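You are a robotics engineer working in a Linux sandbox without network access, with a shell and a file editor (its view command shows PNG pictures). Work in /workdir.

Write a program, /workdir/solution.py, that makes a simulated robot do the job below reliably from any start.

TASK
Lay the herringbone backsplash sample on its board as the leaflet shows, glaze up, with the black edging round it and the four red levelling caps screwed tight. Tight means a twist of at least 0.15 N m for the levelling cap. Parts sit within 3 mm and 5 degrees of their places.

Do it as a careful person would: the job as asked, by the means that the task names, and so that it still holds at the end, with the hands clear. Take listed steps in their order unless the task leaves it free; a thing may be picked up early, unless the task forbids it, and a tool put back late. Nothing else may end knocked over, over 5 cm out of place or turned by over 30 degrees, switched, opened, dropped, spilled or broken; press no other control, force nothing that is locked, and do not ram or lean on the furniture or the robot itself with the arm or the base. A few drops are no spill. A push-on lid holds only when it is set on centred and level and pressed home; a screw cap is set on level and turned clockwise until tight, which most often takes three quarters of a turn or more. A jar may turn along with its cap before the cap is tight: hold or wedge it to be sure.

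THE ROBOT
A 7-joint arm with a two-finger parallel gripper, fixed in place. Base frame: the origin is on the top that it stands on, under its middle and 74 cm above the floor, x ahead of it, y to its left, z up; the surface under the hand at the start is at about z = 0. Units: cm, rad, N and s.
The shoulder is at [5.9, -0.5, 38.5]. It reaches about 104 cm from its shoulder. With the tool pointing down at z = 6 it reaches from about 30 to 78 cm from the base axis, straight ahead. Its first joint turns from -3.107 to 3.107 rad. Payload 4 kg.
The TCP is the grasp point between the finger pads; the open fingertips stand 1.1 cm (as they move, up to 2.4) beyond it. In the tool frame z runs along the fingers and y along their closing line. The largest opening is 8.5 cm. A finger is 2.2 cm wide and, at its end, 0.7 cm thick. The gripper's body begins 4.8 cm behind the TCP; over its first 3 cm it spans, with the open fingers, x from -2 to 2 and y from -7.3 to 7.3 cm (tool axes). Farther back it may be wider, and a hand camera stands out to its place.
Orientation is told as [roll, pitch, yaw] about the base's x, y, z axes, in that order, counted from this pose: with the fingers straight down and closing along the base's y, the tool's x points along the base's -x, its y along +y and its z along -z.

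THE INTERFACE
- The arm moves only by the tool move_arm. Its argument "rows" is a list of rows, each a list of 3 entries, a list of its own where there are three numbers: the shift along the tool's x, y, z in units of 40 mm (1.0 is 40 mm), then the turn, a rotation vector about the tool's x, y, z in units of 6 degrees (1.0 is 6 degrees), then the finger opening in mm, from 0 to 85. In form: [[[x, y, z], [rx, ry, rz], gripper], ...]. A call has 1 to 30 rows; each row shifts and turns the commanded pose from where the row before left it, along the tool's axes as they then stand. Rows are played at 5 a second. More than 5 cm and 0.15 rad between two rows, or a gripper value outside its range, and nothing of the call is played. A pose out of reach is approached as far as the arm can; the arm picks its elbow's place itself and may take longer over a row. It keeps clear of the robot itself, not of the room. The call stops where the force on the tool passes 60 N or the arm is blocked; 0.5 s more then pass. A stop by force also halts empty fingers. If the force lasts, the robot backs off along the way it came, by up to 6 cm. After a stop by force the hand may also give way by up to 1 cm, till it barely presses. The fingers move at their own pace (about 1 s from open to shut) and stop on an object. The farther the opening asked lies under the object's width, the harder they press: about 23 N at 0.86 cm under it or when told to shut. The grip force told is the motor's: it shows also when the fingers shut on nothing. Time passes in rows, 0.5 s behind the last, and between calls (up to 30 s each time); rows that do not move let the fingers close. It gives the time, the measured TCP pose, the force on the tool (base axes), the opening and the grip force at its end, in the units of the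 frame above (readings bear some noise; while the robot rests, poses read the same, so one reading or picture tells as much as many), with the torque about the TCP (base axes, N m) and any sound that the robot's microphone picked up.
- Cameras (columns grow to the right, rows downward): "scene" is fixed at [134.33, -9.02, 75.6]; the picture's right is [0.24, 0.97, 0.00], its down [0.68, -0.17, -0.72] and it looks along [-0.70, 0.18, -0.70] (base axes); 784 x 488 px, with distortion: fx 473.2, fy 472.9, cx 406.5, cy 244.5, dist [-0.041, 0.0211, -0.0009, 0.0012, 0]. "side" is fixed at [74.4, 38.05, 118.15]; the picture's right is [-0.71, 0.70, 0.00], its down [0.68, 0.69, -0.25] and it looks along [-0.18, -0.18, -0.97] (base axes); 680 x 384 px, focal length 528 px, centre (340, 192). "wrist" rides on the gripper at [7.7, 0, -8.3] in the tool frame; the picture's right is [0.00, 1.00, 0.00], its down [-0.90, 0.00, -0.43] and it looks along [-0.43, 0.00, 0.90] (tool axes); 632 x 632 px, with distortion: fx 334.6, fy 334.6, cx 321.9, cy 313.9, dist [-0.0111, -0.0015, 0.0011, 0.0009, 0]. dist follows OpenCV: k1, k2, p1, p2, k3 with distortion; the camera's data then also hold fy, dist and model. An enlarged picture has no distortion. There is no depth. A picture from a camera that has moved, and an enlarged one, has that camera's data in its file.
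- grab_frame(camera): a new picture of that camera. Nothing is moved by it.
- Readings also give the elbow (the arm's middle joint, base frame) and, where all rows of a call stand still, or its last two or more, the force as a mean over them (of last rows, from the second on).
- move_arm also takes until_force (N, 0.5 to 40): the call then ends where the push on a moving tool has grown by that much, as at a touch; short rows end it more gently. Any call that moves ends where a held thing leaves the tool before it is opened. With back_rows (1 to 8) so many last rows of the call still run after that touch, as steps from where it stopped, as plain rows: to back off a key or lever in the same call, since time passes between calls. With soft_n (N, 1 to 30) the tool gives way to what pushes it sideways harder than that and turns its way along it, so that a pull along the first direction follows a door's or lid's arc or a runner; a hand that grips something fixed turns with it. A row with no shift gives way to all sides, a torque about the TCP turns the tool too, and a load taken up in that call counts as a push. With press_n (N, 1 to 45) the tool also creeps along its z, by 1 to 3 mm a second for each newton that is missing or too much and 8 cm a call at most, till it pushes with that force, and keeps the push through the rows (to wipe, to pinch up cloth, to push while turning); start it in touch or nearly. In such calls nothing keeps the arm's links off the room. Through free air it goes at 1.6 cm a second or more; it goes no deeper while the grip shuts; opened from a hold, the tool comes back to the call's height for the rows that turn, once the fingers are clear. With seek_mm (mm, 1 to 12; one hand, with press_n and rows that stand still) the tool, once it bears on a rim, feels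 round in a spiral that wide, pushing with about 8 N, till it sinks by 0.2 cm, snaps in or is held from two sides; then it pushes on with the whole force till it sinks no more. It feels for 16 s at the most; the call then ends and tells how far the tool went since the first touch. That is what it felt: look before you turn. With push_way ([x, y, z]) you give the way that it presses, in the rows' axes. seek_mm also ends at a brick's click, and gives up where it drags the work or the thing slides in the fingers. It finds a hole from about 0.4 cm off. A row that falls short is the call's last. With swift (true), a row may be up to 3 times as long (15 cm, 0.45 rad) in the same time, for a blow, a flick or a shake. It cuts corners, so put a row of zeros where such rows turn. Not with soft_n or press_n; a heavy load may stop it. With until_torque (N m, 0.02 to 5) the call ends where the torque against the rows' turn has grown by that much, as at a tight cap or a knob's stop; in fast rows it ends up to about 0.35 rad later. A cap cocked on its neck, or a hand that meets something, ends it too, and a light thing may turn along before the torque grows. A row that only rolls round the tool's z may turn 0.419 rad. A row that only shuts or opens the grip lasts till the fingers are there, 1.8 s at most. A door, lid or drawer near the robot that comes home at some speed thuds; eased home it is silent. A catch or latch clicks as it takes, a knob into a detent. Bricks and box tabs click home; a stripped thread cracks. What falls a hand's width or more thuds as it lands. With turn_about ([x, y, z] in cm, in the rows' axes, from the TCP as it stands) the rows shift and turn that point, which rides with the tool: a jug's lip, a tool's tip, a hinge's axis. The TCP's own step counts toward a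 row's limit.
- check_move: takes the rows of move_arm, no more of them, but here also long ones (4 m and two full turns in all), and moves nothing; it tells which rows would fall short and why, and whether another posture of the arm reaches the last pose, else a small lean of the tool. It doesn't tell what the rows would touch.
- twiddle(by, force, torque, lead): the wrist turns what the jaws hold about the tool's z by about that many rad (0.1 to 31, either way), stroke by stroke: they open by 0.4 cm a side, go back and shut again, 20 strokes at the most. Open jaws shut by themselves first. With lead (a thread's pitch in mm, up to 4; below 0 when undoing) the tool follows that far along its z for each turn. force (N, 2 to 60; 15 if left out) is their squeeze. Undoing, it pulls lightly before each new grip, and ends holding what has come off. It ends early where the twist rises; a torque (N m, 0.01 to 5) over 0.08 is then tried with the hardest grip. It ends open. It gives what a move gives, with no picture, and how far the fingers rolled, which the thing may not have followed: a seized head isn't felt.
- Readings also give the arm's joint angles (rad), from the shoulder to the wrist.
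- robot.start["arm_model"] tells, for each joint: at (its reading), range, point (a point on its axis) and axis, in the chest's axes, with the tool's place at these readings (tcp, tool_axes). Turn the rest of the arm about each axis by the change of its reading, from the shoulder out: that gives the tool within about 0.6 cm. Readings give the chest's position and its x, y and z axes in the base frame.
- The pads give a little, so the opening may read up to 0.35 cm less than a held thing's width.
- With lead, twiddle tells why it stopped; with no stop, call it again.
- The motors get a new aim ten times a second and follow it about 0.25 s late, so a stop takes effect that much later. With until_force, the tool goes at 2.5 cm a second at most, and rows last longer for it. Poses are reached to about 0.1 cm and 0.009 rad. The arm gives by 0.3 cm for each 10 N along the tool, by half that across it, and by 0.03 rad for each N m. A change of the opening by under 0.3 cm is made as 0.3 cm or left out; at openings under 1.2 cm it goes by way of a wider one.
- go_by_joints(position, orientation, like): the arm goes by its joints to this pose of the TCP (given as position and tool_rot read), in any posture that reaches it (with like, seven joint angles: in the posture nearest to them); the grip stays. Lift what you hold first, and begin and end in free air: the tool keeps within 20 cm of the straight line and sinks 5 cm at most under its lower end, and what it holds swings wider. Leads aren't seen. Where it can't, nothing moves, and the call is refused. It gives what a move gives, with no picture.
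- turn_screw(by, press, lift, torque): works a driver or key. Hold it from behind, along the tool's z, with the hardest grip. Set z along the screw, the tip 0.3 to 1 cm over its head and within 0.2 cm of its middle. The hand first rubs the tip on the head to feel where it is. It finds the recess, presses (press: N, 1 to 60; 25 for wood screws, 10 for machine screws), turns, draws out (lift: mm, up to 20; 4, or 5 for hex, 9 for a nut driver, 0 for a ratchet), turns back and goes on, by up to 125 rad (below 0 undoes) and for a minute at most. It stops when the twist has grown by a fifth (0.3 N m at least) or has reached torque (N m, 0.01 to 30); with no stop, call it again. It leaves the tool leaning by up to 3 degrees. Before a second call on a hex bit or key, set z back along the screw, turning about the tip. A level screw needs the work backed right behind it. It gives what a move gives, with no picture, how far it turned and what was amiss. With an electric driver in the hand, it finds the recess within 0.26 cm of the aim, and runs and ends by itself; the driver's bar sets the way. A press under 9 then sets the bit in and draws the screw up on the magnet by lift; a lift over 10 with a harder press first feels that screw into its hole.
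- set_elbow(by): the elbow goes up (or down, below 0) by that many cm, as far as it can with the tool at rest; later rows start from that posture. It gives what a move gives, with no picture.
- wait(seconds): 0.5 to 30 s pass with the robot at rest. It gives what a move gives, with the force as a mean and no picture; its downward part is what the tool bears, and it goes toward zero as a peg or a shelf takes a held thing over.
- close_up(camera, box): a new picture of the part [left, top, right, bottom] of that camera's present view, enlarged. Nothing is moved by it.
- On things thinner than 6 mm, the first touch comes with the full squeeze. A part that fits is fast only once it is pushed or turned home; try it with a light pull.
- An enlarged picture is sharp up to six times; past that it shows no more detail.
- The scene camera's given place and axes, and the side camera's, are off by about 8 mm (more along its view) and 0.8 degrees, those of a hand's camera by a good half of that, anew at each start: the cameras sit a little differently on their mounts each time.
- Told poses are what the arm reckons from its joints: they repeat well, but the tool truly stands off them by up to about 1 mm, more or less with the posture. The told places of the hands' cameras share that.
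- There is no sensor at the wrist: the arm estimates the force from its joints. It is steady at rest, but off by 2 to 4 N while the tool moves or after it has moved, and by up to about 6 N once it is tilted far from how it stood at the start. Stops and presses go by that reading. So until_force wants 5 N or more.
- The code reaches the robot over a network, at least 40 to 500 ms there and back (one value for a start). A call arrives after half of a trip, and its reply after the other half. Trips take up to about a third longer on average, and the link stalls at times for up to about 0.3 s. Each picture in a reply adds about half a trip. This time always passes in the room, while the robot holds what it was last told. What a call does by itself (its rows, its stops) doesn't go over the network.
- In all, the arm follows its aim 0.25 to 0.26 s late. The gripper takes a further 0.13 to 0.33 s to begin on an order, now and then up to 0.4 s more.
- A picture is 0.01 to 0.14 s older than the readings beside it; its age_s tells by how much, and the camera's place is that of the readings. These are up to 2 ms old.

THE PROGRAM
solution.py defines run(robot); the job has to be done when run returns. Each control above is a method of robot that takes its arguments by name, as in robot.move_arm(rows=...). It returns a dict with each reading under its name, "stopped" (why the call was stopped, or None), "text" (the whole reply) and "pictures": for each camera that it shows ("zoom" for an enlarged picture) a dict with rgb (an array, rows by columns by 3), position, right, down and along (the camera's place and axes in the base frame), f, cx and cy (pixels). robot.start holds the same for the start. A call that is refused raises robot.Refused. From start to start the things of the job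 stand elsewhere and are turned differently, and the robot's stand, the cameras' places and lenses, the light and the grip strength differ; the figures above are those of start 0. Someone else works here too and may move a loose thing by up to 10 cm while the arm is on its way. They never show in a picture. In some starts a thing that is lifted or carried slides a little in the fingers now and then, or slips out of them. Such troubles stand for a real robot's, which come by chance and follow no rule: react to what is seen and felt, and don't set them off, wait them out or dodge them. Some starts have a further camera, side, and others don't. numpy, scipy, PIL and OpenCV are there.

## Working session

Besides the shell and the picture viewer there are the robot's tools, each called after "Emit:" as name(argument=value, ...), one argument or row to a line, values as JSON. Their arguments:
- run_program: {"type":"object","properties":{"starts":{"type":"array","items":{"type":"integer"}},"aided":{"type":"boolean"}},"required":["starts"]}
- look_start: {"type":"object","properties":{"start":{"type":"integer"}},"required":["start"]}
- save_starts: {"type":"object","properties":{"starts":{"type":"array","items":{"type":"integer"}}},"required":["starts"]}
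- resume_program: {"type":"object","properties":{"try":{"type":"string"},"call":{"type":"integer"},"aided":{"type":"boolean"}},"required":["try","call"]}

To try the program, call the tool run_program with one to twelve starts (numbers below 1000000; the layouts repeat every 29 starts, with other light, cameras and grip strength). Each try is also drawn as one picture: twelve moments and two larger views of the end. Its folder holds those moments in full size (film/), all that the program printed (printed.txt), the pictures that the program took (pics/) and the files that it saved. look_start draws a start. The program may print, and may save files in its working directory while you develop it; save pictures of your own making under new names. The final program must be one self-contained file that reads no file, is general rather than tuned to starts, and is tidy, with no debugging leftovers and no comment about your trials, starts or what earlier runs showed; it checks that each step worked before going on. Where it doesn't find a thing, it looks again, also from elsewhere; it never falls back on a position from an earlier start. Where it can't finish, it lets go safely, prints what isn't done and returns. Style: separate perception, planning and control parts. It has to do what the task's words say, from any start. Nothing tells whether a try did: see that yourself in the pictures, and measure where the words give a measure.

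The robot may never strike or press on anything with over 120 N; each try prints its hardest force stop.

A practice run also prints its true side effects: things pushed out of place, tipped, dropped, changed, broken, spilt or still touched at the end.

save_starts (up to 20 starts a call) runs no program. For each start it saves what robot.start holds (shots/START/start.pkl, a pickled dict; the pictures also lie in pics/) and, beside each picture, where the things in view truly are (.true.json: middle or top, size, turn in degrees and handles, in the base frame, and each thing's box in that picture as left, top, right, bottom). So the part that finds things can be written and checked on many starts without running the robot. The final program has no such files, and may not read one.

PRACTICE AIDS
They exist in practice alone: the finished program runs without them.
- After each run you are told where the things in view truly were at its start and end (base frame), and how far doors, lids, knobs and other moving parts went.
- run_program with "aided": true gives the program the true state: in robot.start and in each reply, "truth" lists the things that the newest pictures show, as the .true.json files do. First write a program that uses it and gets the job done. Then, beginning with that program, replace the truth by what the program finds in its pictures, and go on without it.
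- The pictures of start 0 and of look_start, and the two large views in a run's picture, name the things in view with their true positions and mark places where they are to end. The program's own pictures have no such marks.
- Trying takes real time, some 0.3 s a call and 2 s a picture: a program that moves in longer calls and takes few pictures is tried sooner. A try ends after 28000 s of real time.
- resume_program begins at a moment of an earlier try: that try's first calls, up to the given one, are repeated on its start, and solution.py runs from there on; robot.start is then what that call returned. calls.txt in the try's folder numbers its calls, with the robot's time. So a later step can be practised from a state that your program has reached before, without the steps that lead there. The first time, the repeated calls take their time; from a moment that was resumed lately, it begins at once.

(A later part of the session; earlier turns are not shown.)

```bash
cd /workdir && cat src/c_planning.py
```

```text
# ======================================================================================================
# Planning
# ======================================================================================================

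FINGERS_DOWN = np.diag([1.0, -1.0, -1.0])
CLEARANCE = 1.2  # kept between the arm and tall things
LEAST_CLEARANCE = 0.9  # where there is no other way; patches that may be mere marks on the table count as this
CLUTTER_HEIGHT = 13.0
SLIDING_OPENING = 1.6
RELEASE_HEIGHT = TILE_TOP + 0.08  # of the fingertips over the board: just above the tiles next door
SKEW, ROLL_BACK = 0.35, 1.05  # the hand's roll as it takes a rolled edging, and how far it then turns the other way
GENTLE_PITCHES = (0.0, 0.1, -0.1)
STEEP_PITCHES = (0.0, 0.1, -0.1, 0.25, -0.25, 0.4, -0.4, 0.55, 0.7, 0.82)


def hand_axes(angles):
    """Tool axes for heading, pitch and roll. The camera is toward the heading; pitch points the fingers that way."""
    return Rotation.from_euler("ZYX", np.asarray(angles) * [1, -1, 1]).as_matrix() @ FINGERS_DOWN


def hand_pose(point, heading, pitch=0.0, roll=0.0):
    return Frame(hand_axes((heading, pitch, roll)), np.array(point, float))


def coordinates(pose):
    """x, y, z, heading, pitch and roll, with the heading counted so that it stays within the wrist's range."""
    heading, pitch, roll = Rotation.from_matrix(pose.axes @ FINGERS_DOWN).as_euler("ZYX")
    outward = np.arctan2(pose.origin[1], pose.origin[0])
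    return np.array([*pose.origin, outward + wrap(heading - outward), -pitch, roll])


def between(start, end, stride, turn):
    """Coordinates on the straight way between two others, no more than a stride and a turn apart."""
    change = end - start
    count = max(np.linalg.norm(change[:3]) / stride, np.linalg.norm(change[3:]) / turn, 1)
    return np.linspace(start, end, int(np.ceil(count)) + 1)


def raised(pose, by):
    return Frame(pose.axes, pose.origin + by * UP)


def finger_points(opening, behind=(0.0,)):
    """Points on the fingers' inner and outer faces in the tool's frame, that far behind their tips."""
    sides = np.outer((-1, 1), (opening / 2, opening / 2 + FINGER_THICKNESS)).ravel()
    return box_corners(np.linspace(-1, 1, 5) * FINGER_WIDTH / 2, sides, fingertip(opening) - np.array(behind))


def lowest_finger(pose, opening):
    return pose(finger_points(opening))[:, 2].min()


def hand_balls(opening):
    """Balls (x, y, z, radius) in the tool's frame that wrap the hand and the wrist."""
    half, tip = opening / 2, fingertip(opening)
    balls = [(0, 0, -9, 4.2), (0, 0, -13.5, 4.5), (0, 0, -18, 4.8), (0, 0, -22.5, 4.8), (0, 0, -27, 5.0),
             (-3.8, 0, -10, 2.0), (4.5, 0, -10, 2.5)]
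    for side in (-1, 1):
        balls += [(0, side * (half + 0.3), tip - 1.0, 1.2), (0, side * (half + 0.6), tip - 3.0, 1.3),
                  (0, side * (half + 1.2), tip - 5.0, 1.9), (0, side * (3.9 + half / 3), -6.5, 2.2),
                  (7.7, side * 0.9, -9.2, 2.5), (6.0, side * 2.6, -15.5, 2.6)]
    return np.array(balls)


def prism_distance(one, other):
    """The distance from a solid, given the signed distances from its section and from its extent."""
    return np.hypot(np.maximum(one, 0), np.maximum(other, 0)) + np.minimum(np.maximum(one, other), 0)


def leaflet_distance(leaflet, points):
    """The distance from the sheet, from the foot that it stands on and from the strut between them."""
    x, y, z = np.moveaxis(leaflet.local(points), -1, 0)
    out, up = x * np.cos(SHEET_LEAN) + z * np.sin(SHEET_LEAN), z * np.cos(SHEET_LEAN) - x * np.sin(SHEET_LEAN)
    sheet = prism_distance(np.abs(out) - 0.3, up - SHEET_HEIGHT - 0.2)
    foot = prism_distance(np.abs(x + STAND_DEPTH / 2) - STAND_DEPTH / 2, z - 0.3)
    strut = np.maximum.reduce([out, up - SHEET_HEIGHT, -x - STAND_DEPTH])
    return np.minimum(prism_distance(np.minimum(sheet, foot), np.abs(y) - SHEET_WIDTH / 2),
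                      prism_distance(strut, np.abs(y) - 12))


class Linkage:
    """The arm as upper arm, forearm and hand, with the elbow up."""

    def __init__(self, start):
        model = start["arm_model"]
        chest = Frame(np.array(start["chest axes"], float).T, np.array(start["chest position"], float))
        points, axes = chest([*model["point"], model["tcp"]]), np.array(model["axis"]) @ chest.axes.T
        self.shoulder = np.array([*points[0, :2], points[1, 2]])
        self.upper, self.fore, self.hand = (abs((points[i + 2] - points[i]) @ axes[i + 1]) for i in (1, 3, 5))
        self.most_bend = model["range"][3][1] - 0.08

    def solve(self, origins, fingers):
        """Azimuth, the upper arm's lean, the elbow's bend, and where the elbow and the wrist are."""
        wrist = origins - self.hand * fingers
        reach = wrist - self.shoulder
        span, azimuth = np.linalg.norm(reach, axis=1), np.arctan2(reach[:, 1], reach[:, 0])
        bend = np.arccos(np.clip((span ** 2 - self.upper ** 2 - self.fore ** 2) / (2 * self.upper * self.fore), -1, 1))
        lean = np.arccos(reach[:, 2] / span) - np.arctan2(self.fore * np.sin(bend),
                                                          self.upper + self.fore * np.cos(bend))
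        upward = np.column_stack([np.sin(lean) * np.cos(azimuth), np.sin(lean) * np.sin(azimuth), np.cos(lean)])
        return azimuth, lean, bend, self.shoulder + self.upper * upward, wrist

    def posture(self, pose):
        """Joint angles near to those for a pose that is upright or leans along its heading."""
        azimuth, lean, bend, _, _ = (value[0] for value in self.solve(pose.origin[None], pose.axes[None, :, 2]))
        fingers = np.arctan2(pose.axes[:, 2] @ direction(azimuth), pose.axes[2, 2]) % (2 * np.pi)
        turn = wrap(coordinates(pose)[3] - azimuth)
        return [float(angle) for angle in (azimuth, lean, 0, bend, 0, fingers - lean - bend, turn)]

    def links(self, rows, fingers):
        """Whether each row of coordinates is in easy reach, and points along the arm for it."""
        azimuth, _, bend, elbow, wrist = self.solve(rows[:, :3], fingers)
        wrist_bend = np.arccos(np.clip(((wrist - elbow) * fingers).sum(axis=1) / self.fore, -1, 1))
        easy = ((bend > 0.33) & (bend < self.most_bend) & (wrist_bend < 1.9)
                & (np.abs(rows[:, 3] - azimuth) < 2.45) & (np.abs(azimuth) < 1.8))
        points = [elbow + share * (wrist - elbow) for share in np.linspace(0, 1, 8)]
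        points += [elbow + share * (self.shoulder - elbow) for share in np.linspace(0.1, 0.6, 6)]
        return easy, np.stack(points, axis=1)


def top_of(part):
    return heights(part.kind, part.frame).max()


@dataclass
class Scene:
    """What is known of the work: `laid` holds the part that lies in each finished place."""
    board: Frame
    leaflet: Frame
    table: Table = None
    loose: list = field(default_factory=list)
    laid: dict = field(default_factory=dict)

    def move_board(self, board):
        change, self.board = board * self.board.inverse(), board
        for part in self.laid.values():
            part.frame = change * part.frame

    def wanted(self, kind):
        return sum(place.kind is kind and place not in self.laid for place in PLACES)

    def lacks(self, kind):
        """Whether fewer parts of the kind are known for sure than are wanted."""
        return self.wanted(kind) > sum(part.kind is kind and part.score > 0 and not part.failures
                                       for part in self.loose)

    def is_on_stud(self, part):
        gaps = np.linalg.norm(self.board.local(part.frame.origin)[:2] - STUDS, axis=1)
        return part.kind is CAP and part.frame.lean < 0.4 and gaps.min() < 0.9

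    def low_distance(self, points, but=None):
        """The distance from the board with its rim, spacers and studs, and from the parts."""
        z, outside = points[..., 2], board_distance(self.board, points)
        rim = np.maximum(outside, -outside - RIM_WIDTH)
        gaps = [prism_distance(outside, z - BED), prism_distance(rim, z - RIM_TOP)]
        for middles, radius, top in ((STUDS, STUD_RADIUS, STUD_TOP), (SPACERS[:, :2], SPACER_RADIUS, RIM_TOP)):
            nearest = np.linalg.norm(self.board.local(points)[..., None, :2] - middles, axis=-1).min(axis=-1)
            gaps.append(prism_distance(nearest - radius, z - top))
        gaps += [prism_distance(part_distance(part, points), z - top_of(part))
                 for part in (*self.loose, *self.laid.values()) if part is not but]
        return np.min(gaps, axis=0)

    def travel_height(self):
        """How high the underside of a carried part has to be."""
        return max([STUD_TOP, *map(top_of, (*self.loose, *self.laid.values()))]) + 0.9

    def above(self, pose, part):
        """The tool's pose at a part, raised as far as that part has to be for travel."""
        return raised(pose, self.travel_height() - heights(part.kind, part.frame).min())


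@dataclass
class Move:
    """A part is to be carried to `goal`; or slid there along `track`, or by `nudges`, with the fingers on its top."""
    part: Part
    hold: Frame  # the tool in the part's frame
    opening: float
    goal: Frame
    cost: float
    place: Place = None
    track: list = None
    nudges: list = None

    @property
    def first_pose(self):
        return self.part.frame * self.hold


def holds(kind, pitches, astray=False):
    """(cost, the tool in the part's frame) for the ways of gripping a part across its width.

    A part that has gone astray may have to be taken farther from its middle, or with a smaller bite.
    """
    offsets = (0,) if kind is CAP else (0, -0.7, 0.7) if kind.length == kind.width else (0, -1, 1, -2.1, 2.1)
    if astray and kind is not CAP:
        offsets += (-0.3 * kind.length, 0.3 * kind.length)
    leans = [(pitch, 0.0) for pitch in pitches]
    if kind.shape == "edging":
        leans += [(0.0, roll) for roll in (-0.08, 0.08, -0.16, 0.16)]
    lifts = (0, 0.2, 0.4) if astray else (0,)
    for turn, offset, (pitch, roll), lift in itertools.product(kind.turns, offsets, leans, lifts):
        pose = hand_pose(direction(turn) * (offset + np.sin(pitch) * FINGER_WIDTH / 2), turn, pitch, roll)
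        pose = pose.nudged([0, 0, -fingertip(kind.grip_width), 0, 0, 0])
        height = kind.grip_height - min(abs(pitch), 0.1) * 1.2 + lift
        yield 1.5 * abs(offset) + 40 * abs(pitch) + 60 * abs(roll) + 20 * lift, raised(
            pose, height - lowest_finger(pose, kind.grip_width))


def cap_righting_holds(cap):
    """(cost, hold) for gripping a toppled cap, whose axis leans toward its x, from the side of its top."""
    for slant, (heading, sign) in itertools.product((0.0, 0.2, 0.4, 0.6, 0.8), ((np.pi, -1), (0.0, 1))):
        across = cap.frame.lean - slant  # between the fingers and the cap's axis
        if cap.is_upturned:
            tip = np.array([np.sin(across), 0, CAP_FLANGE / 2 - np.cos(across)])
        else:
            across = np.clip(across, 0, QUARTER)
            tip = np.array([0.5 * np.sin(across), 0, 0.8 + np.sin(across) * FINGER_WIDTH / 2])
        if sign * slant < 0.65:
            yield 5 * abs(slant - 0.6), hand_pose(tip, heading, sign * across).nudged(
                [0, 0, -fingertip(cap.grip_width), 0, 0, 0])


def edging_righting_holds(edging):
    """(cost, hold) for gripping a rolled edging askew, so that the hand has room to roll it back."""
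    skew = SKEW * np.sign(edging.roll)
    for (heading, sign), offset in itertools.product(((0, 1), (np.pi, -1)), (0, -1.5, 1.5, -3, 3)):
        yield abs(offset), hand_pose((offset, 0, 0.78), heading, 0, sign * skew).nudged(
            [0, 0, -fingertip(edging.grip_width), 0, 0, 0])


def ways_to_hold(part, pitches):
    """(cost, hold) for the part as it lies."""
    if part.kind is CAP and part.is_toppled:
        return list(cap_righting_holds(part))
    usual = list(holds(part.kind, pitches, part.astray))
    return [*edging_righting_holds(part), *((cost + 50, hold) for cost, hold in usual)] if part.roll else usual


def is_askew(hold):
    return abs(hold.axes[2, 1]) > 0.8 * SKEW


def feels_rolled(part, hold, width):
    """Whether an edging that was thought upright is as wide between the fingers as only a rolled one is."""
    return part.kind.shape == "edging" and not part.is_toppled and width > part.kind.width + 0.05 + abs(hold.axes[2, 1])


def pressing_pose(point, heading, pitch, opening):
    """The tool with the lowest edge of its fingertips on a point."""
    edge = [-np.sign(pitch) * FINGER_WIDTH / 2, 0, fingertip(opening)]
    return hand_pose(point - hand_axes((heading, pitch, 0)) @ edge, heading, pitch)


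def squared(hold):
    """The hold once the closing pads have rolled the part square to them; in a skew grip friction prevents that."""
    roll = 0.0 if is_askew(hold) else np.arcsin(hold.axes[2, 1])
    return hold.nudged([0, 0, fingertip(0), roll, 0, 0]).nudged([0, 0, -fingertip(0), 0, 0, 0])


def landing_lean(part, hold):
    """How a shifted part is set down: level, or if it is toppled so that it falls onto its next face."""
    if is_askew(hold):
        edge = Frame.level(0, np.sign(part.roll) * part.kind.width / 2)
        return edge.nudged([0, 0, 0, -np.sign(part.roll) * ROLL_BACK, 0, 0]) * edge.inverse()
    if part.kind is not CAP or not part.is_toppled:
        return Frame.level(0, 0)
    lean = np.clip(np.arccos(-hold.axes[2, 2]) - 0.6, 0, 2.1 if part.is_upturned else 0.55)
    frame = Frame.level(0, 0).nudged([0, 0, 0, 0, lean, 0])
    return raised(frame, -frame(np.vstack(cap_solids()))[:, 2].min())


def release_pose(move, hold):
    """Where the tool lets go of a part that it holds in that way."""
    pose = move.goal * hold
    if move.place is None or move.part.kind is CAP:
        return pose
    return raised(pose, max(RELEASE_HEIGHT - lowest_finger(pose, move.part.grip_width), 0))


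def away_from_studs(place):
    """The direction, in the board's frame, that takes a part off the studs beside its place, not under it."""
    frame, push = Frame.level(place.x, place.y, 0, place.angle), np.zeros(3)
    half = np.array([place.kind.length, place.kind.width, 0]) / 2
    for stud in frame.local(np.column_stack([STUDS, np.zeros(4)])):
        gap = np.clip(stud, -half, half) - stud
        if 0 < np.linalg.norm(gap) < 0.6:
            push += frame.axes @ gap / np.linalg.norm(gap)
    return np.clip(push, -1, 1)


def away_from_rim(place):
    """The direction, in the board's frame, from the rim's square edge toward the spacers' slopes."""
    corners = Frame.level(place.x - RIM_MIDDLE[0], place.y - RIM_MIDDLE[1], 0, place.angle)(part_corners(place.kind))
    near = np.abs(corners[:, :2]) > RIM_INSIDE - 0.2
    return np.array([*-np.sign((np.sign(corners[:, :2]) * near).sum(axis=0)), 0])


def towards(board, frame):
    """The direction across a part that points to the middle of the board."""
    return frame.axes[:, 1] * np.sign(frame.local(board.origin)[1])


def tile_nudges(frame, target):
    """Small steps that take a tile from where it lies to its cell, and then once round it."""
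< truncated lines 305-377 >
...(part.frame * ways[index], part)
            if room:
                yield costs[index] + 3 * (1.4 - room), ways[index], part.grip_width + room

    def laying(self, part, place):
        """The best move that takes the part straight to its place, or None."""
        scene, moves = self.scene, []
        if part.is_toppled:
            return None
        bias = 0.04 * away_from_studs(place) + 0.1 * away_from_rim(place)
        target = place_frame(scene.board * Frame.level(*bias), place)
        studs = scene.board(np.column_stack([STUDS, np.zeros(4)]))
        pitches = (0.0,) if part.kind is CAP else GENTLE_PITCHES
        for cost, hold, opening in itertools.islice(self.grips(part, pitches), 24):
            options = [Move(part, hold, opening, target * Frame.level(0, 0, 0, turn), cost, place)
                       for turn in part.kind.turns]
            poses = [release_pose(move, squared(hold)) for move in options]
            for move, pose, strain in zip(options, poses, self.strain(poses, WIDEST if part.kind is CAP else opening)):
                fingers = pose(finger_points(part.grip_width + 0.4))
                if np.isfinite(strain) and np.linalg.norm((fingers[:, None] - studs)[..., :2], axis=-1).min() > 0.85:
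                    moves.append(replace(move, cost=cost + strain))
        return min(moves, key=lambda move: move.cost, default=None)

    def is_handy(self, part, frame):
        """Whether the part could be gripped from straight above, with reach to spare, if it lay there."""
        if not 27 < np.linalg.norm((frame.origin - self.linkage.shoulder)[:2]) < 70.5:
            return False
        poses = [frame * hold for cost, hold in holds(part.kind, (0.0,)) if cost == 0]
        strains = self.strain(poses, WIDEST)
        return any(strain < 4 and self.finger_room(pose, part) >= 1.0 for pose, strain in zip(poses, strains))

    def obstacles(self, part, margin):
        """A lookup of what lies at points round the part: one bit for each loose part, the top bit for the rest."""
        scene, scale, half = self.scene, 4, 200
        steps = np.arange(-half, half + 1) / scale
        points = box_corners(steps, steps, (0,)).reshape(len(steps), -1, 3) + part.frame.origin * [1, 1, 0]
        fixed = np.minimum.reduce([board_distance(scene.board, points), leaflet_distance(scene.leaflet, points) - 0.7,
                                   scene.table.room(points)])
        bits = (fixed < margin).astype(np.int64) << 62
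        for index, other in enumerate(scene.loose[:62]):
            if other is not part:
                bits |= (part_distance(other, points) < margin).astype(np.int64) << index

        def lookup(places):
            """For x, y and angle of the part along the last axis, the bits of all that it would touch."""
            x, y = np.meshgrid(np.linspace(-0.5, 0.5, int(part.kind.length / 1.3) + 2) * part.kind.length,
                               np.linspace(-0.5, 0.5, 4) * part.kind.width)
            spots = (places[..., :1] + 1j * places[..., 1:2] - complex(*part.frame.origin[:2])
                     + (x + 1j * y).ravel() * np.exp(1j * places[..., 2:])) * scale
            rows, columns = (np.clip(np.rint(v).astype(int) + half, 0, 2 * half) for v in (spots.real, spots.imag))
            return np.bitwise_or.reduce(bits[rows, columns], axis=-1)
        return lookup

    def places_round(self, part, radius, spacing, turns):
        """x, y and angle for the part at places within easy reach, and what it costs to bring it there."""
        steps = np.arange(-radius, radius + 0.1, spacing)
        change = box_corners(steps, steps, turns)
        places = change + [*part.frame.origin[:2], part.frame.angle]
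        span = np.linalg.norm(places[:, :2] - self.linkage.shoulder[:2], axis=1)
        cost = np.hypot(change[:, 0], change[:, 1]) + 8 * np.abs(change[:, 2])
        order = [i for i in np.argsort(cost) if 27 < span[i] < 70.5]
        return places[order], cost[order]

    def slides(self, part):
        """(move, the parts in its way) for straight slides that make a tile handy, those least hindered first."""
        ends, costs = self.places_round(part, 33, 1.5, np.radians([0, -15, 15, -30, 30, -50, 50, -70, 70]))
        start, lookup = np.array([*part.frame.origin[:2], part.frame.angle]), self.obstacles(part, 0.4)
        met = self.obstacles(part, 1.5)(ends)
        for share in np.linspace(0.06, 1, 16):
            met |= lookup(start + share * (ends - start))
        costs = costs + [np.inf if bits >> 62 else 100 * bin(bits).count("1") for bits in met]
        for index in np.argsort(costs)[:min(np.isfinite(costs).sum(), 300)]:
            blockers = [other for bit, other in enumerate(self.scene.loose[:62]) if met[index] >> bit & 1]
            others = [other for other in self.scene.loose if other not in blockers]
            unhindered = Planner(self.linkage, replace(self.scene, loose=others))
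            goal = Frame.level(*ends[index, :2], 0, ends[index, 2])
            track = unhindered.is_handy(part, goal) and unhindered.track(part, goal)
            if track:
                hold = part.frame.inverse() * track[0]
                yield Move(part, hold, SLIDING_OPENING, goal, 20 + costs[index], track=track), blockers

    def track(self, part, goal):
        """Poses for fingers that press on a tile, if need be near its end, and take it to the goal; or None."""
        turn, stretch = wrap(goal.angle - part.frame.angle), (part.kind.length - part.kind.width) / 2
        outward = np.arctan2(part.frame.origin[1], part.frame.origin[0] - self.linkage.shoulder[0])
        near_end = -np.sign(part.frame.axes[:, 0] @ direction(outward)) * (stretch + 0.8)
        pitches = np.array([*STEEP_PITCHES[3:], 0.95])
        for along, swing in itertools.product((0, near_end), (0, -0.25, 0.25, -0.5, 0.5, -0.8, 0.8, -1.3, 1.3)):
            ends = np.array([[*frame([along, 0, part.kind.height]), outward + swing + turned]
                             for frame, turned in ((part.frame, 0), (goal, turn))])
            usable = [pitches[np.isfinite(self.strain([pressing_pose(end[:3], end[3], pitch, SLIDING_OPENING)
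                                                       for pitch in pitches], SLIDING_OPENING, 4))] for end in ends]
            pairs = sorted((pair for pair in itertools.product(*usable) if pair[0] * pair[1] > 0),
                           key=lambda pair: abs(pair[0]) + 2 * abs(pair[0] - pair[1]))
            for pair in pairs[:4]:
                poses = [pressing_pose(row[:3], *row[3:], SLIDING_OPENING)
                         for row in np.linspace(*np.column_stack([ends, pair]), 13)]
                if (np.isfinite(self.strain(poses, SLIDING_OPENING, 4).max())
                        and all(self.body_is_clear(pose, part, SLIDING_OPENING) for pose in poses)):
                    return poses
        return None

    def shifting(self, part, keep_clear=None):
        """A move that sets the part down on a free spot where it is handy, or None."""
        grips = list(itertools.islice(self.grips(part, STEEP_PITCHES), 4))
        if not grips:
            return None
        spots, costs = self.places_round(part, 42, 2.0, np.radians(np.arange(-90, 91, 30)))
        free = self.obstacles(part, 3.5 if part.is_toppled else 2.0)(spots) == 0
        leans = [landing_lean(part, hold) for _, hold, _ in grips]
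        for spot, cost in zip(spots[free], costs[free]):
            level = Frame.level(*spot[:2], 0, spot[2])
            if keep_clear is not None and part_distance(Part(part.kind, level), keep_clear).min() < 7:
                continue
            strains = self.strain([level * lean * hold for lean, (_, hold, _) in zip(leans, grips)], WIDEST)
            for lean, (effort, hold, opening), strain in zip(leans, grips, strains):
                if strain < 25 and self.finger_room(level * lean * hold, part) >= 1.0 and self.is_handy(part, level):
                    return Move(part, hold, opening, level * lean, 50 + effort + cost)
        return None

    def fetching(self, part, depth=2):
        """A move that brings a part nearer to being handy: of that part, or of one in its way; or None."""
        slidable = part.kind.shape == "tile" and not part.astray
        slide, blockers = next(self.slides(part), (None, ())) if slidable else (None, ())
        if slide and not blockers:
            return slide
        move = self.shifting(part)
        if move or not depth:
            return move
        way = np.linspace(part.frame.origin, slide.goal.origin, 12) if slide else part.frame.origin[None]
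        beside = [p for p in self.scene.loose
                  if p is not part and part_distance(p, part.frame(part_corners(part.kind))).min() < 3]
        for other in sorted(blockers or beside, key=lambda p: np.linalg.norm(p.frame.origin)):
            move = self.shifting(other, way) or self.fetching(other, depth - 1)
            if move:
                return replace(move, cost=move.cost + 100)
        return None

    def nudging(self, part, place):
        """A move for a tile that has just missed its cell, or None."""
        target = place_frame(self.scene.board, place)
        miss = target.inverse() * part.frame
        if (part.kind.shape == "tile" and np.linalg.norm(miss.origin[:2]) < 2.0 and miss.origin[2] < 1.3
                and np.abs(wrap(miss.angle + part.kind.turns)).min() < 0.3):
            return Move(part, None, 0.0, target, 0.0, place, nudges=tile_nudges(part.frame, target))
        return None

    def next_move(self, place):
        """The next thing to do so that a part comes to the place, or None. Strays are dealt with first."""
        movable = [part for part in self.scene.loose if part.failures < 4]
        strays = [part for part in movable if part.astray]
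        for parts in (strays, movable):
            suited = [part for part in parts if part.kind is place.kind]
            for plan, chosen in ((lambda part: self.nudging(part, place), suited),
                                 (lambda part: self.laying(part, place), suited),
                                 (self.fetching, strays if parts is strays else suited)):
                moves = [move for move in map(plan, chosen) if move]
                if moves:
                    return min(moves, key=lambda move: move.cost + 15 * (move.part.failures + (not move.part.score)))
        return None

    def touching(self, point, angle, opening, near):
        """A pose, as like `near` as may be, with the fingertips on a point and square to that angle; or None."""
        options = box_corners(angle + QUARTER * np.arange(4), (0, 0.1, -0.1, 0.25), (0,))[:, :2]
        poses = [pressing_pose(point, heading, pitch, opening) for heading, pitch in options]
        costs = 8 * np.abs(wrap(options[:, 0] - coordinates(near)[3])) + 150 * np.abs(options[:, 1])
        costs += self.strain(poses, opening)
        return poses[np.argmin(costs)] if np.isfinite(costs).any() else None

    def viewpoint(self, point, distance, near, mount):
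        """A pose, as like `near` as may be, from which the wrist camera sees the point above the fingers."""
        heading, pitch = coordinates(near)[3:5]
        options = box_corners((0, -0.5, 0.5, -1, 1, -1.6, 1.6, -2.4, 2.4), (0, 0.2, -0.2, 0.45, -0.45, 0.7),
                              (1, 1.4, 2))
        poses, costs = [], []
        for (turn, lean, stretch), rise in itertools.product(options, (0.14, 0.4)):
            pose = hand_pose(np.zeros(3), heading + turn, np.clip(pitch + lean, -0.45, 0.85))
            sight = mount(distance * stretch * np.array([0, -np.sin(rise), np.cos(rise)]))
            poses.append(Frame(pose.axes, point - pose(sight)))
            costs.append(6 * abs(turn) + 8 * abs(lean) + 8 * (stretch - 1) + 4 * rise)
        costs = costs + self.strain(poses, WIDEST, 0)
        for index in np.argsort(costs)[:np.isfinite(costs).sum()]:
            line = np.linspace(poses[index](mount.origin), point, 30)[:-3]
            if (lowest_finger(poses[index], 0) > self.scene.travel_height()
                    and leaflet_distance(self.scene.leaflet, line).min() > 2):
                return poses[index]
        return None

    def route(self, start, goal, opening, load=None):
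        """Poses to pass on a free way to the goal, as low and as short as may be; or None."""
        first, last = coordinates(start), coordinates(goal)
        roomy = min(CLEARANCE, *self.clearance([first, last], opening, load))
        for needed, count in ((roomy, 600), (roomy, 2000), (min(roomy, LEAST_CLEARANCE), 2000)):
            def is_free(a, b):
                return self.clearance(between(a, b, 1.5, 0.1), opening, load).min() > needed - 0.05

            if is_free(first, last):
                return [goal]
            stops = self.roadmap_way(first, last, count, needed, opening, load)
            way, at = [], 0
            while stops and at < len(stops) - 1:
                at = max(i for i in range(at + 1, len(stops)) if i == at + 1 or is_free(stops[at], stops[i]))
                way.append(hand_pose(stops[at][:3], *stops[at][3:]))
            if way:
                return way
        return None

    def roadmap_way(self, first, last, count, needed, opening, load):
        """The shortest free chain through coordinates that are strewn round the straight way; or None."""
        random = np.random.default_rng(count)
        shares = np.clip(random.uniform(-0.2, 1.2, (count, 2)), 0, 1)
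        nodes = first + shares[:, [0, 0, 0, 1, 0, 0]] * (last - first)
        nodes[:, :2] += random.normal(size=(count, 2)) * random.choice([3, 8, 16], (count, 1))
        nodes[:, 3] += random.normal(size=count) * random.choice([0, 0.6], count)
        leans = random.choice([0, 0, 0, 0.25, -0.25], count)
        nodes[:, 4] += leans
        nodes[:, 2] += random.choice([0, 0, 0, 0, 9, 19, 29], count) + np.abs(leans) * (load[0].length if load else 4)
        nodes = np.vstack([first, last, nodes[self.clearance(nodes, opening, load) > needed]])
        scaled = nodes * [1, 1, 1, 10, 20, 20]
        lengths, near = (found[:, 1:] for found in cKDTree(scaled).query(scaled, min(13, len(nodes))))
        rows = np.linspace(nodes[:, None], nodes[near], 10)[1:-1].reshape(-1, 6)
        gaps = np.concatenate([self.clearance(chunk, opening, load) for chunk in np.array_split(rows, 8)])
        one, slot = np.nonzero(gaps.reshape(8, *near.shape).min(axis=0) > needed - 0.05)
        heights = nodes[one, 2] + nodes[near[one, slot], 2]
        costs = lengths[one, slot] * (heights if load else 1) + 1e-6
        graph = csr_matrix((costs, (one, near[one, slot])), shape=(len(nodes),) * 2)
        onward, chain = dijkstra(graph, directed=False, indices=1, return_predecessors=True)[1], [0]
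        while chain[-1] not in (1, -9999):
            chain.append(onward[chain[-1]])
        return list(nodes[chain]) if chain[-1] == 1 else None
```

```bash
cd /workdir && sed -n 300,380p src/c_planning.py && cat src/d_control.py
```

```text
    return frame.axes[:, 1] * np.sign(frame.local(board.origin)[1])


def tile_nudges(frame, target):
    """Small steps that take a tile from where it lies to its cell, and then once round it."""
    turn = min((wrap(target.angle + QUARTER * count - frame.angle) for count in range(4)), key=abs)
    start, end = np.array([*frame.origin[:2], frame.angle]), np.array([*target.origin[:2], frame.angle + turn])
    count = max(np.linalg.norm(end[:2] - start[:2]) / 0.4, abs(turn) / 0.06)
    way = [Frame.level(x, y, 0, angle) for x, y, angle in np.linspace(start, end, int(count) + 2)]
    ring = ((0.2, 0.2), (-0.2, 0.2), (-0.2, -0.2), (0.2, -0.2), (0, 0))
    way += [way[-1] * Frame.level(x, y) for x, y in ring]
    return [after * before.inverse() for before, after in zip(way, way[1:])]


def edging_nudges(onward, inward):
    """Small steps that take an edging off the rim and then, in a zigzag, along its slot."""
    steps = [0.2 * inward] + [0.35 * onward + 0.25 * sign * inward for sign in (0, -1, 1, -1, 1, 0, 0, 0)]
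    return [Frame.level(*step) for step in steps]


class Planner:
    """Chooses grips, ways and viewpoints that the arm can reach without touching anything."""

    def __init__(self, linkage, scene):
        self.linkage, self.scene = linkage, scene

    def clearance(self, rows, opening, load=None):
        """How far the arm and a held (kind, frame in the tool's) stay from tall things; -9 out of reach."""
        rows = np.atleast_2d(rows)
        axes, balls = hand_axes(rows[:, 3:]), hand_balls(opening)
        if load:
            kind, frame = load
            stretch, radius = (kind.length - kind.width) / 2, 0.6 * kind.width
            middles = frame([(x, 0, kind.height / 2) for x in np.linspace(-stretch, stretch, 15)])
            balls = np.vstack([balls, np.column_stack([middles, np.full(15, radius)])])
        easy, links = self.linkage.links(rows, axes[:, :, 2])
        centres = rows[:, None, :3] + np.einsum("nij,bj->nbi", axes, balls[:, :3])
        gaps = [leaflet_distance(self.scene.leaflet, centres) - balls[:, 3],
                leaflet_distance(self.scene.leaflet, links) - 5.5,
                np.linalg.norm(centres[..., :2] - self.linkage.shoulder[:2], axis=-1) - 7.5 - balls[:, 3]]
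        if self.scene.table:
            clutter = prism_distance(self.scene.table.clutter_distance(centres), centres[..., 2] - CLUTTER_HEIGHT)
            gaps.append(np.maximum(clutter - balls[:, 3] + CLEARANCE, LEAST_CLEARANCE + 0.01))
        return np.where(easy, np.concatenate(gaps, axis=1).min(axis=1), -9.0)

    def strain(self, poses, opening, lift=6.0):
        """What it costs to work at each pose and to rise from it; infinite where that can't be done."""
        rows = np.array([coordinates(pose) for pose in poses])
        gap = np.minimum(self.clearance(rows, opening), self.clearance(rows + [0, 0, lift, 0, 0, 0], opening))
        twist = np.abs(rows[:, 3] - np.arctan2(rows[:, 1], rows[:, 0]))
        cost = twist + 6 * np.maximum(twist - 1.7, 0) + np.maximum(4 - gap, 0) + 25 * (gap < CLEARANCE)
        return np.where(gap >= LEAST_CLEARANCE, cost, np.inf)

    def body_is_clear(self, pose, part, opening):
        """Whether the hand behind its fingers stays off the table, the board and the other parts."""
        body = hand_balls(opening)
        body = body[body[:, 2] < -2]
        centres = pose(body[:, :3])
        return (np.minimum(self.scene.low_distance(centres, part), centres[:, 2]) - body[:, 3]).min() > 0.2

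    def finger_room(self, pose, part):
        """The room beside the fingers as they hold the part; none if the hand's body meets something low."""
        if not self.body_is_clear(pose, part, part.grip_width):
            return 0.0
        for room in (1.4, 1.0, 0.7, 0.5):
            fingers = np.vstack([finger_points(part.grip_width + 2 * out, (0, 0.8, 1.6, 2.4, 3.2))
                                 for out in (0, room / 2, room)])
            if self.scene.low_distance(pose(fingers), part).min() > 0:
                return room
        return 0.0

    def grips(self, part, pitches):
        """(cost, hold, opening) for the grips that suit the part where it lies, the best first."""
        costs, ways = zip(*ways_to_hold(part, pitches))
        costs = costs + 5 * part.failures * np.random.default_rng(part.failures).random(len(costs))
        costs += self.strain([part.frame * hold for hold in ways], part.grip_width + 1.4)
        for index in np.argsort(costs)[:np.isfinite(costs).sum()]:
            room = self.finger_room(part.frame * ways[index], part)
            if room:
                yield costs[index] + 3 * (1.4 - room), ways[index], part.grip_width + room

# ======================================================================================================
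# Control
# ======================================================================================================

TOUCH = 6.0
PRESS = 7.0
PROOF_TWIST = CAP_TIGHT + 0.05
FINAL_TWIST = 3 * CAP_TIGHT


class Hindered(Exception):
    """A step did not go as planned; the message tells how."""


TROUBLES = (Hindered, ValueError, cv2.error)  # the latter two come from fits to pictures that show too little


class Arm:
    """The robot's arm, hand and cameras.

    Rows count from the commanded pose, so `aim` keeps track of it. Each wrist picture sets it afresh,
    which makes the moves that follow relative to what that picture shows.
    """
    UNTURNED = np.diag([-1.0, 1.0, -1.0])

    def __init__(self, robot):
        self.robot, self.reading = robot, robot.start
        self.opening = WIDEST
        self.camera_error = np.zeros(6)
        self.mount, self.offset, self._mountings = None, np.zeros(3), []
        self._learn_mount(View(robot.start["pictures"]["wrist"]))
        self.aim = self.pose

    @property
    def pose(self):
        axes = Rotation.from_euler("xyz", self.reading["tool_rot"]).as_matrix() @ self.UNTURNED
        return Frame(axes, self.reading["position"] + self.offset)

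    @property
    def width(self):
        return self.reading["gripper_width"]

    @property
    def is_contorted(self):
        """Whether the elbow has sunk, or the wrist is wound up, straight or bent the other way round."""
        _, _, elbow, _, forearm, wrist, hand = self.reading["joint angles"]
        return wrist < 0.1 or abs(forearm) > 1.6 or abs(elbow) > 1.4 or abs(hand) > 3.0

    def is_at_aim(self, distance, turn):
        miss = self.aim.inverse() * self.pose
        return np.linalg.norm(miss.origin) < distance and Rotation.from_matrix(miss.axes).magnitude() < turn

    def _do(self, control, **arguments):
        try:
            reply = getattr(self.robot, control)(**arguments)
        except self.robot.Refused as refusal:
            raise Hindered(f"{control} was refused: {refusal}") from None
        if "position" in reply:
            self.reading = reply
        return reply

    def _learn_mount(self, view):
        """The told camera's place on the tool, and the offset between the told places of the two."""
        self._mountings.append((self.pose.axes, view.told.axes, view.told.origin - self.reading["position"]))
        tools, cameras, shifts = (np.array(column) for column in zip(*self._mountings))
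        matrix = np.vstack([np.hstack([tool, np.eye(3)[:, :2]]) for tool in tools] + [0.3 * np.eye(5)[3:]])
        solution = np.linalg.lstsq(matrix, np.append(shifts, [0, 0]), rcond=None)[0]
        turn = Rotation.from_matrix(tools.transpose(0, 2, 1) @ cameras).mean()
        self.mount, self.offset = Frame(turn.as_matrix(), solution[:3]), np.append(solution[3:], 0)

    def look(self):
        """A wrist picture with the hand masked out."""
        view = View(self._do("grab_frame", camera="wrist")["pictures"]["wrist"])
        self._learn_mount(view)
        view.camera = view.told.nudged(self.camera_error)
        self.aim = view.tool = view.told * self.mount.inverse()
        return view.without(*map(view.tool, hand_solids(self.width)))

    def look_closely(self, point):
        """A wrist picture of the surroundings of a point, enlarged."""
        view = self.look()
        pixel, depth = view.project(point)
        half = 2.6 * view.focal[0] / max(depth, 8)
        middle = np.clip(pixel, half, np.array(view.open.shape[::-1]) - half)
        box = np.concatenate([middle - half, middle + half]).astype(int).tolist()
        enlarged = View(self._do("close_up", camera="wrist", box=box)["pictures"]["zoom"])
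        enlarged.camera = view.camera * view.told.inverse() * enlarged.told
        return enlarged

    def look_from_room(self):
        return View(self._do("grab_frame", camera="scene")["pictures"]["scene"])

    def _play(self, poses, stride, turn, **options):
        """Goes through the poses on straight ways. Gives the reason if it was stopped."""
        stops = [coordinates(pose) for pose in (self.aim, *poses)]
        way = np.vstack([stops[0], *(between(a, b, stride, turn)[1:] for a, b in zip(stops, stops[1:]))])
        frames = [hand_pose(row[:3], *row[3:]) for row in way]
        steps = [before.inverse() * after for before, after in zip(frames, frames[1:])]
        rows = [[(step.origin / 4).tolist(), (Rotation.from_matrix(step.axes).as_rotvec() / np.radians(6)).tolist(),
                 self.opening * 10] for step in steps]
        for first in range(0, len(rows), 30):
            stopped = self._do("move_arm", rows=rows[first:first + 30], **options)["stopped"]
            if stopped:
                self.aim = self.pose
                return stopped
        self.aim = poses[-1]
        return None

    def move(self, *poses, stride=4.0):
        """Moves through free air."""
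        stopped = self._play(poses, stride, 0.13)
        if not self.is_at_aim(0.25, 0.03):
            self._do("wait", seconds=1.0)
        arrived = not stopped and self.is_at_aim(1.8, 0.1)
        if not self.is_at_aim(0.25, 0.03):
            self.aim = self.pose
        if not arrived:
            raise Hindered(f"a move was stopped: {stopped or 'it fell short'}")

    def feel(self, *poses, stride=0.5):
        """Moves slowly and stops at a touch. Tells whether there was one."""
        return self._play(poses, stride, 0.05, until_force=TOUCH) is not None

    def drag(self, *poses, stride=0.8):
        """Moves while pressing downward on what the fingertips touch."""
        stopped = self._play(poses, stride, 0.04, press_n=PRESS, push_way=(-UP @ self.aim.axes).tolist())
        self.aim = self.pose
        if stopped:
            raise Hindered(f"a slide was stopped: {stopped}")

    def seek(self):
        """Feels round for the spot where the held part sinks."""
        self._do("move_arm", rows=[[[0, 0, 0], [0, 0, 0], self.opening * 10]] * 3, press_n=PRESS + 1, seek_mm=6)
        self.aim = self.pose

    def swing(self, pose, posture):
        """Goes to a pose by the joints, so that the arm takes up that posture."""
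        turn = Rotation.from_matrix(pose.axes @ self.UNTURNED).as_euler("xyz")
        stopped = self._do("go_by_joints", position=(pose.origin - self.offset).tolist(), orientation=turn.tolist(),
                           like=posture)["stopped"]
        self.aim = self.pose
        if stopped:
            raise Hindered(f"a move was stopped: {stopped}")

    def raise_elbow(self):
        if abs(self.reading["joint angles"][2]) > 0.4:
            self._do("set_elbow", by=20)
            self.aim = self.pose

    def set_fingers(self, opening):
        if abs(opening - self.opening) > 0.05:
            self.opening = float(np.clip(opening, 0, WIDEST))
            self._do("move_arm", rows=[[[0, 0, 0], [0, 0, 0], self.opening * 10]])

    def grip(self, part):
        self.set_fingers(part.grip_width - 1.5)

    def holds(self, part):
        return -0.45 < self.width - part.grip_width < 0.3

    def twist(self, angle, torque):
        """Turns the cap between the fingers, clockwise if the angle is above 0, and lets go.

        Gives how far the fingers turned before the twist rose to the torque, or None if it never did.
        """
        reply = self._do("twiddle", by=angle, torque=torque, lead=float(np.copysign(CAP_LEAD_MM, angle)))
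        self.aim, self.opening = self.pose, self.width
        return abs(reply["fingers rolled"]) if "rose" in (reply["stopped"] or "") else None

    def unwind(self):
        """Turns the hand back from the end of its joint's range, where twisting leaves it."""
        step = self.reading["joint angles"][6] / 10 / np.radians(6)
        self._do("move_arm", rows=[[[0, 0, 0], [0, 0, step], self.opening * 10]] * 10)
        self.aim = self.pose
        self.raise_elbow()

    def unscrew(self, cap):
        """Undoes the cap between the fingers, and draws it off its stud."""
        for _ in range(3):
            self.twist(-4 * np.pi, 2 * FINAL_TWIST)
            if self.holds(cap):
                self.grip(cap)
                self.feel(raised(self.aim, 1.5))
                break
        self.unwind()

    def screw_tight(self):
        """Runs the cap down, gives it a last firm turn, and tells whether it then stands the proof twist."""
        turned = None
        for _ in range(5):
            if self.twist(4 * np.pi, PROOF_TWIST) is not None:
                self.twist(0.8, FINAL_TWIST)
                turned = self.twist(1.0, PROOF_TWIST)
                if turned is not None and turned < 0.5:
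                    break
        self.unwind()
        return turned is not None and turned < 0.5
```

```bash
cd /workdir && awk '/> carry  SHIFT/{p=1} /> trace/{p=0} p' runs/029_start2914/log.txt | grep -vE "^ *> " | cut -c1-150 | head -80
```

```text
   #37 move_ t666 <28.55 43.48 8.16 h0.71 p0.00 r0.35> F[-0.3, 0.3, 1.2] M0.02 w8.52 q3 0.05 q7 0.56  
   #38 move_ t667 <28.58 43.38 8.11 h0.71 p-0.00 r0.35> F[0.9, -1.1, 0.6] M-0.10 w3.07 q3 0.05 q7 0.56  
   #39 move_ t670 <28.57 43.45 2.99 h0.71 p-0.00 r0.35> F[0.2, 0.7, 1.0] M0.04 w3.07 q3 -0.00 q7 0.67  
   #40 move_ t672 <28.53 43.44 2.96 h0.71 p-0.00 r0.35> F[0.4, 0.8, 1.2] M-0.02 w1.44 q3 -0.01 q7 0.67  
   #41 move_ t673 <28.51 43.42 8.06 h0.71 p-0.00 r0.35> F[1.6, 0.6, -0.8] M-0.09 w1.44 q3 0.06 q7 0.57  
   #42 move_ t676 <26.31 46.06 7.90 h0.71 p-0.00 r-0.70> F[-1.1, 1.8, -2.4] M-0.12 w1.44 q3 0.81 q7 -0.50  
   #43 move_ t677 <26.28 46.06 7.51 h0.71 p-0.00 r-0.70> F[-0.8, 1.2, -2.7] M-0.06 w1.44 q3 0.81 q7 -0.51  
   #44 move_ t681 <26.29 45.97 2.62 h0.71 p-0.00 r-0.70> F[-2.0, 0.7, -1.1] M0.10 w1.44 q3 0.78 q7 -0.55  
   #45 move_ t682 <26.33 45.93 2.71 h0.71 p-0.00 r-0.70> F[-1.3, 0.9, 1.1] M-0.07 w1.97 q3 0.78 q7 -0.55  
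   #46 move_ t684 <25.26 47.28 2.84 h0.71 p-0.00 r-0.70> F[-0.4, 1.7, -1.2] M-0.15 w1.97 q3 0.77 q7 -0.56  
   #62 move_ t708 <26.77 45.38 8.15 h0.71 p0.00 r-0.35> F[-0.7, 1.1, -0.5] M-0.17 w8.52 q3 0.55 q7 -0.41  
   #63 move_ t710 <26.78 45.37 8.13 h0.71 p0.00 r-0.35> F[-0.9, 1.3, -0.2] M-0.17 w3.07 q3 0.55 q7 -0.40  
   #64 move_ t713 <26.78 45.42 2.99 h0.71 p0.00 r-0.35> F[-1.1, 1.6, -0.1] M-0.10 w3.07 q3 0.52 q7 -0.42  
   #65 move_ t714 <26.80 45.47 3.32 h0.71 p0.00 r-0.35> F[-0.3, 1.1, 4.8] M-0.34 w1.15 q3 0.52 q7 -0.42  
   #66 move_ t716 <26.78 45.44 3.28 h0.71 p0.00 r-0.35> F[0.1, 1.8, 0.0] M-0.12 w3.07 q3 0.52 q7 -0.42  
  ! pick the part did not lie between the fingers as it should
 ! carry the part did not lie between the fingers as it should
   #82 move_ t740 <28.48 45.85 8.11 h0.71 p-0.00 r-0.35> F[-1.1, 1.1, -0.9] M-0.18 w8.52 q3 0.50 q7 -0.42  
   #83 move_ t741 <28.47 45.87 8.09 h0.72 p-0.00 r-0.35> F[-1.0, 0.9, -0.7] M-0.20 w3.12 q3 0.50 q7 -0.42  
   #84 move_ t744 <28.52 45.88 2.96 h0.72 p-0.00 r-0.35> F[0.5, 1.7, -0.6] M-0.13 w3.12 q3 0.47 q7 -0.43  
   #85 move_ t746 <28.52 45.87 2.96 h0.72 p-0.00 r-0.35> F[0.4, 2.1, -0.4] M-0.10 w1.44 q3 0.47 q7 -0.43  
   #86 move_ t747 <28.50 45.75 8.06 h0.72 p-0.00 r-0.35> F[0.1, 0.3, -1.5] M-0.22 w1.44 q3 0.51 q7 -0.41  
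   #87 move_ t750 <30.74 43.27 7.92 h0.71 p-0.01 r0.69> F[0.8, 0.3, -0.2] M0.01 w1.44 q3 -0.45 q7 0.67  
   #88 move_ t751 <30.75 43.25 7.61 h0.72 p-0.00 r0.69> F[0.3, 0.0, 0.0] M0.01 w1.44 q3 -0.45 q7 0.67  
   #89 move_ t755 <30.72 43.29 2.82 h0.72 p-0.00 r0.70> F[1.3, -0.6, 1.5] M0.05 w1.44 q3 -0.45 q7 0.74 stopped in row 16: the force on the tool change
   #90 move_ t756 <30.72 43.30 2.83 h0.72 p-0.00 r0.70> F[1.0, -0.1, 1.7] M0.01 w1.97 q3 -0.45 q7 0.74  
   #91 move_ t758 <31.79 42.06 3.04 h0.72 p-0.00 r0.70> F[0.1, 0.2, 0.3] M-0.11 w1.97 q3 -0.44 q7 0.75  
   #106 move_ t780 <27.60 44.72 8.10 h0.72 p-0.00 r-0.35> F[0.9, 1.4, -0.7] M-0.29 w8.52 q3 0.47 q7 -0.45  
   #107 move_ t782 <27.66 44.74 8.21 h0.72 p0.00 r-0.35> F[0.1, 1.5, 0.2] M-0.30 w3.12 q3 0.47 q7 -0.45  
   #108 move_ t785 <27.58 44.66 2.98 h0.72 p0.00 r-0.35> F[0.0, 1.3, -0.5] M-0.01 w3.12 q3 0.45 q7 -0.47  
   #109 move_ t787 <27.59 44.64 2.99 h0.72 p0.00 r-0.35> F[0.2, 1.5, -0.3] M-0.01 w1.44 q3 0.45 q7 -0.47  
   #110 move_ t788 <27.63 44.67 8.11 h0.71 p-0.00 r-0.35> F[0.5, 2.3, -1.7] M-0.15 w1.44 q3 0.46 q7 -0.46  
   #111 move_ t791 <29.85 42.18 7.94 h0.72 p0.00 r0.70> F[1.2, -0.5, 0.1] M-0.01 w1.44 q3 -0.52 q7 0.63  
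   #112 move_ t792 <29.89 42.12 7.57 h0.72 p-0.00 r0.70> F[1.5, -0.4, 0.8] M0.09 w1.44 q3 -0.52 q7 0.63  
   #113 move_ t796 <29.83 42.16 2.82 h0.72 p0.00 r0.70> F[-0.1, -0.7, 4.3] M0.15 w1.44 q3 -0.52 q7 0.68  
   #114 move_ t798 <29.83 42.15 2.82 h0.72 p0.00 r0.71> F[0.1, -0.6, 1.1] M-0.03 w1.92 q3 -0.52 q7 0.68  
   #115 move_ t799 <30.93 40.92 2.95 h0.71 p-0.01 r0.70> F[1.5, 0.8, 1.9] M0.01 w1.92 q3 -0.51 q7 0.68  
```

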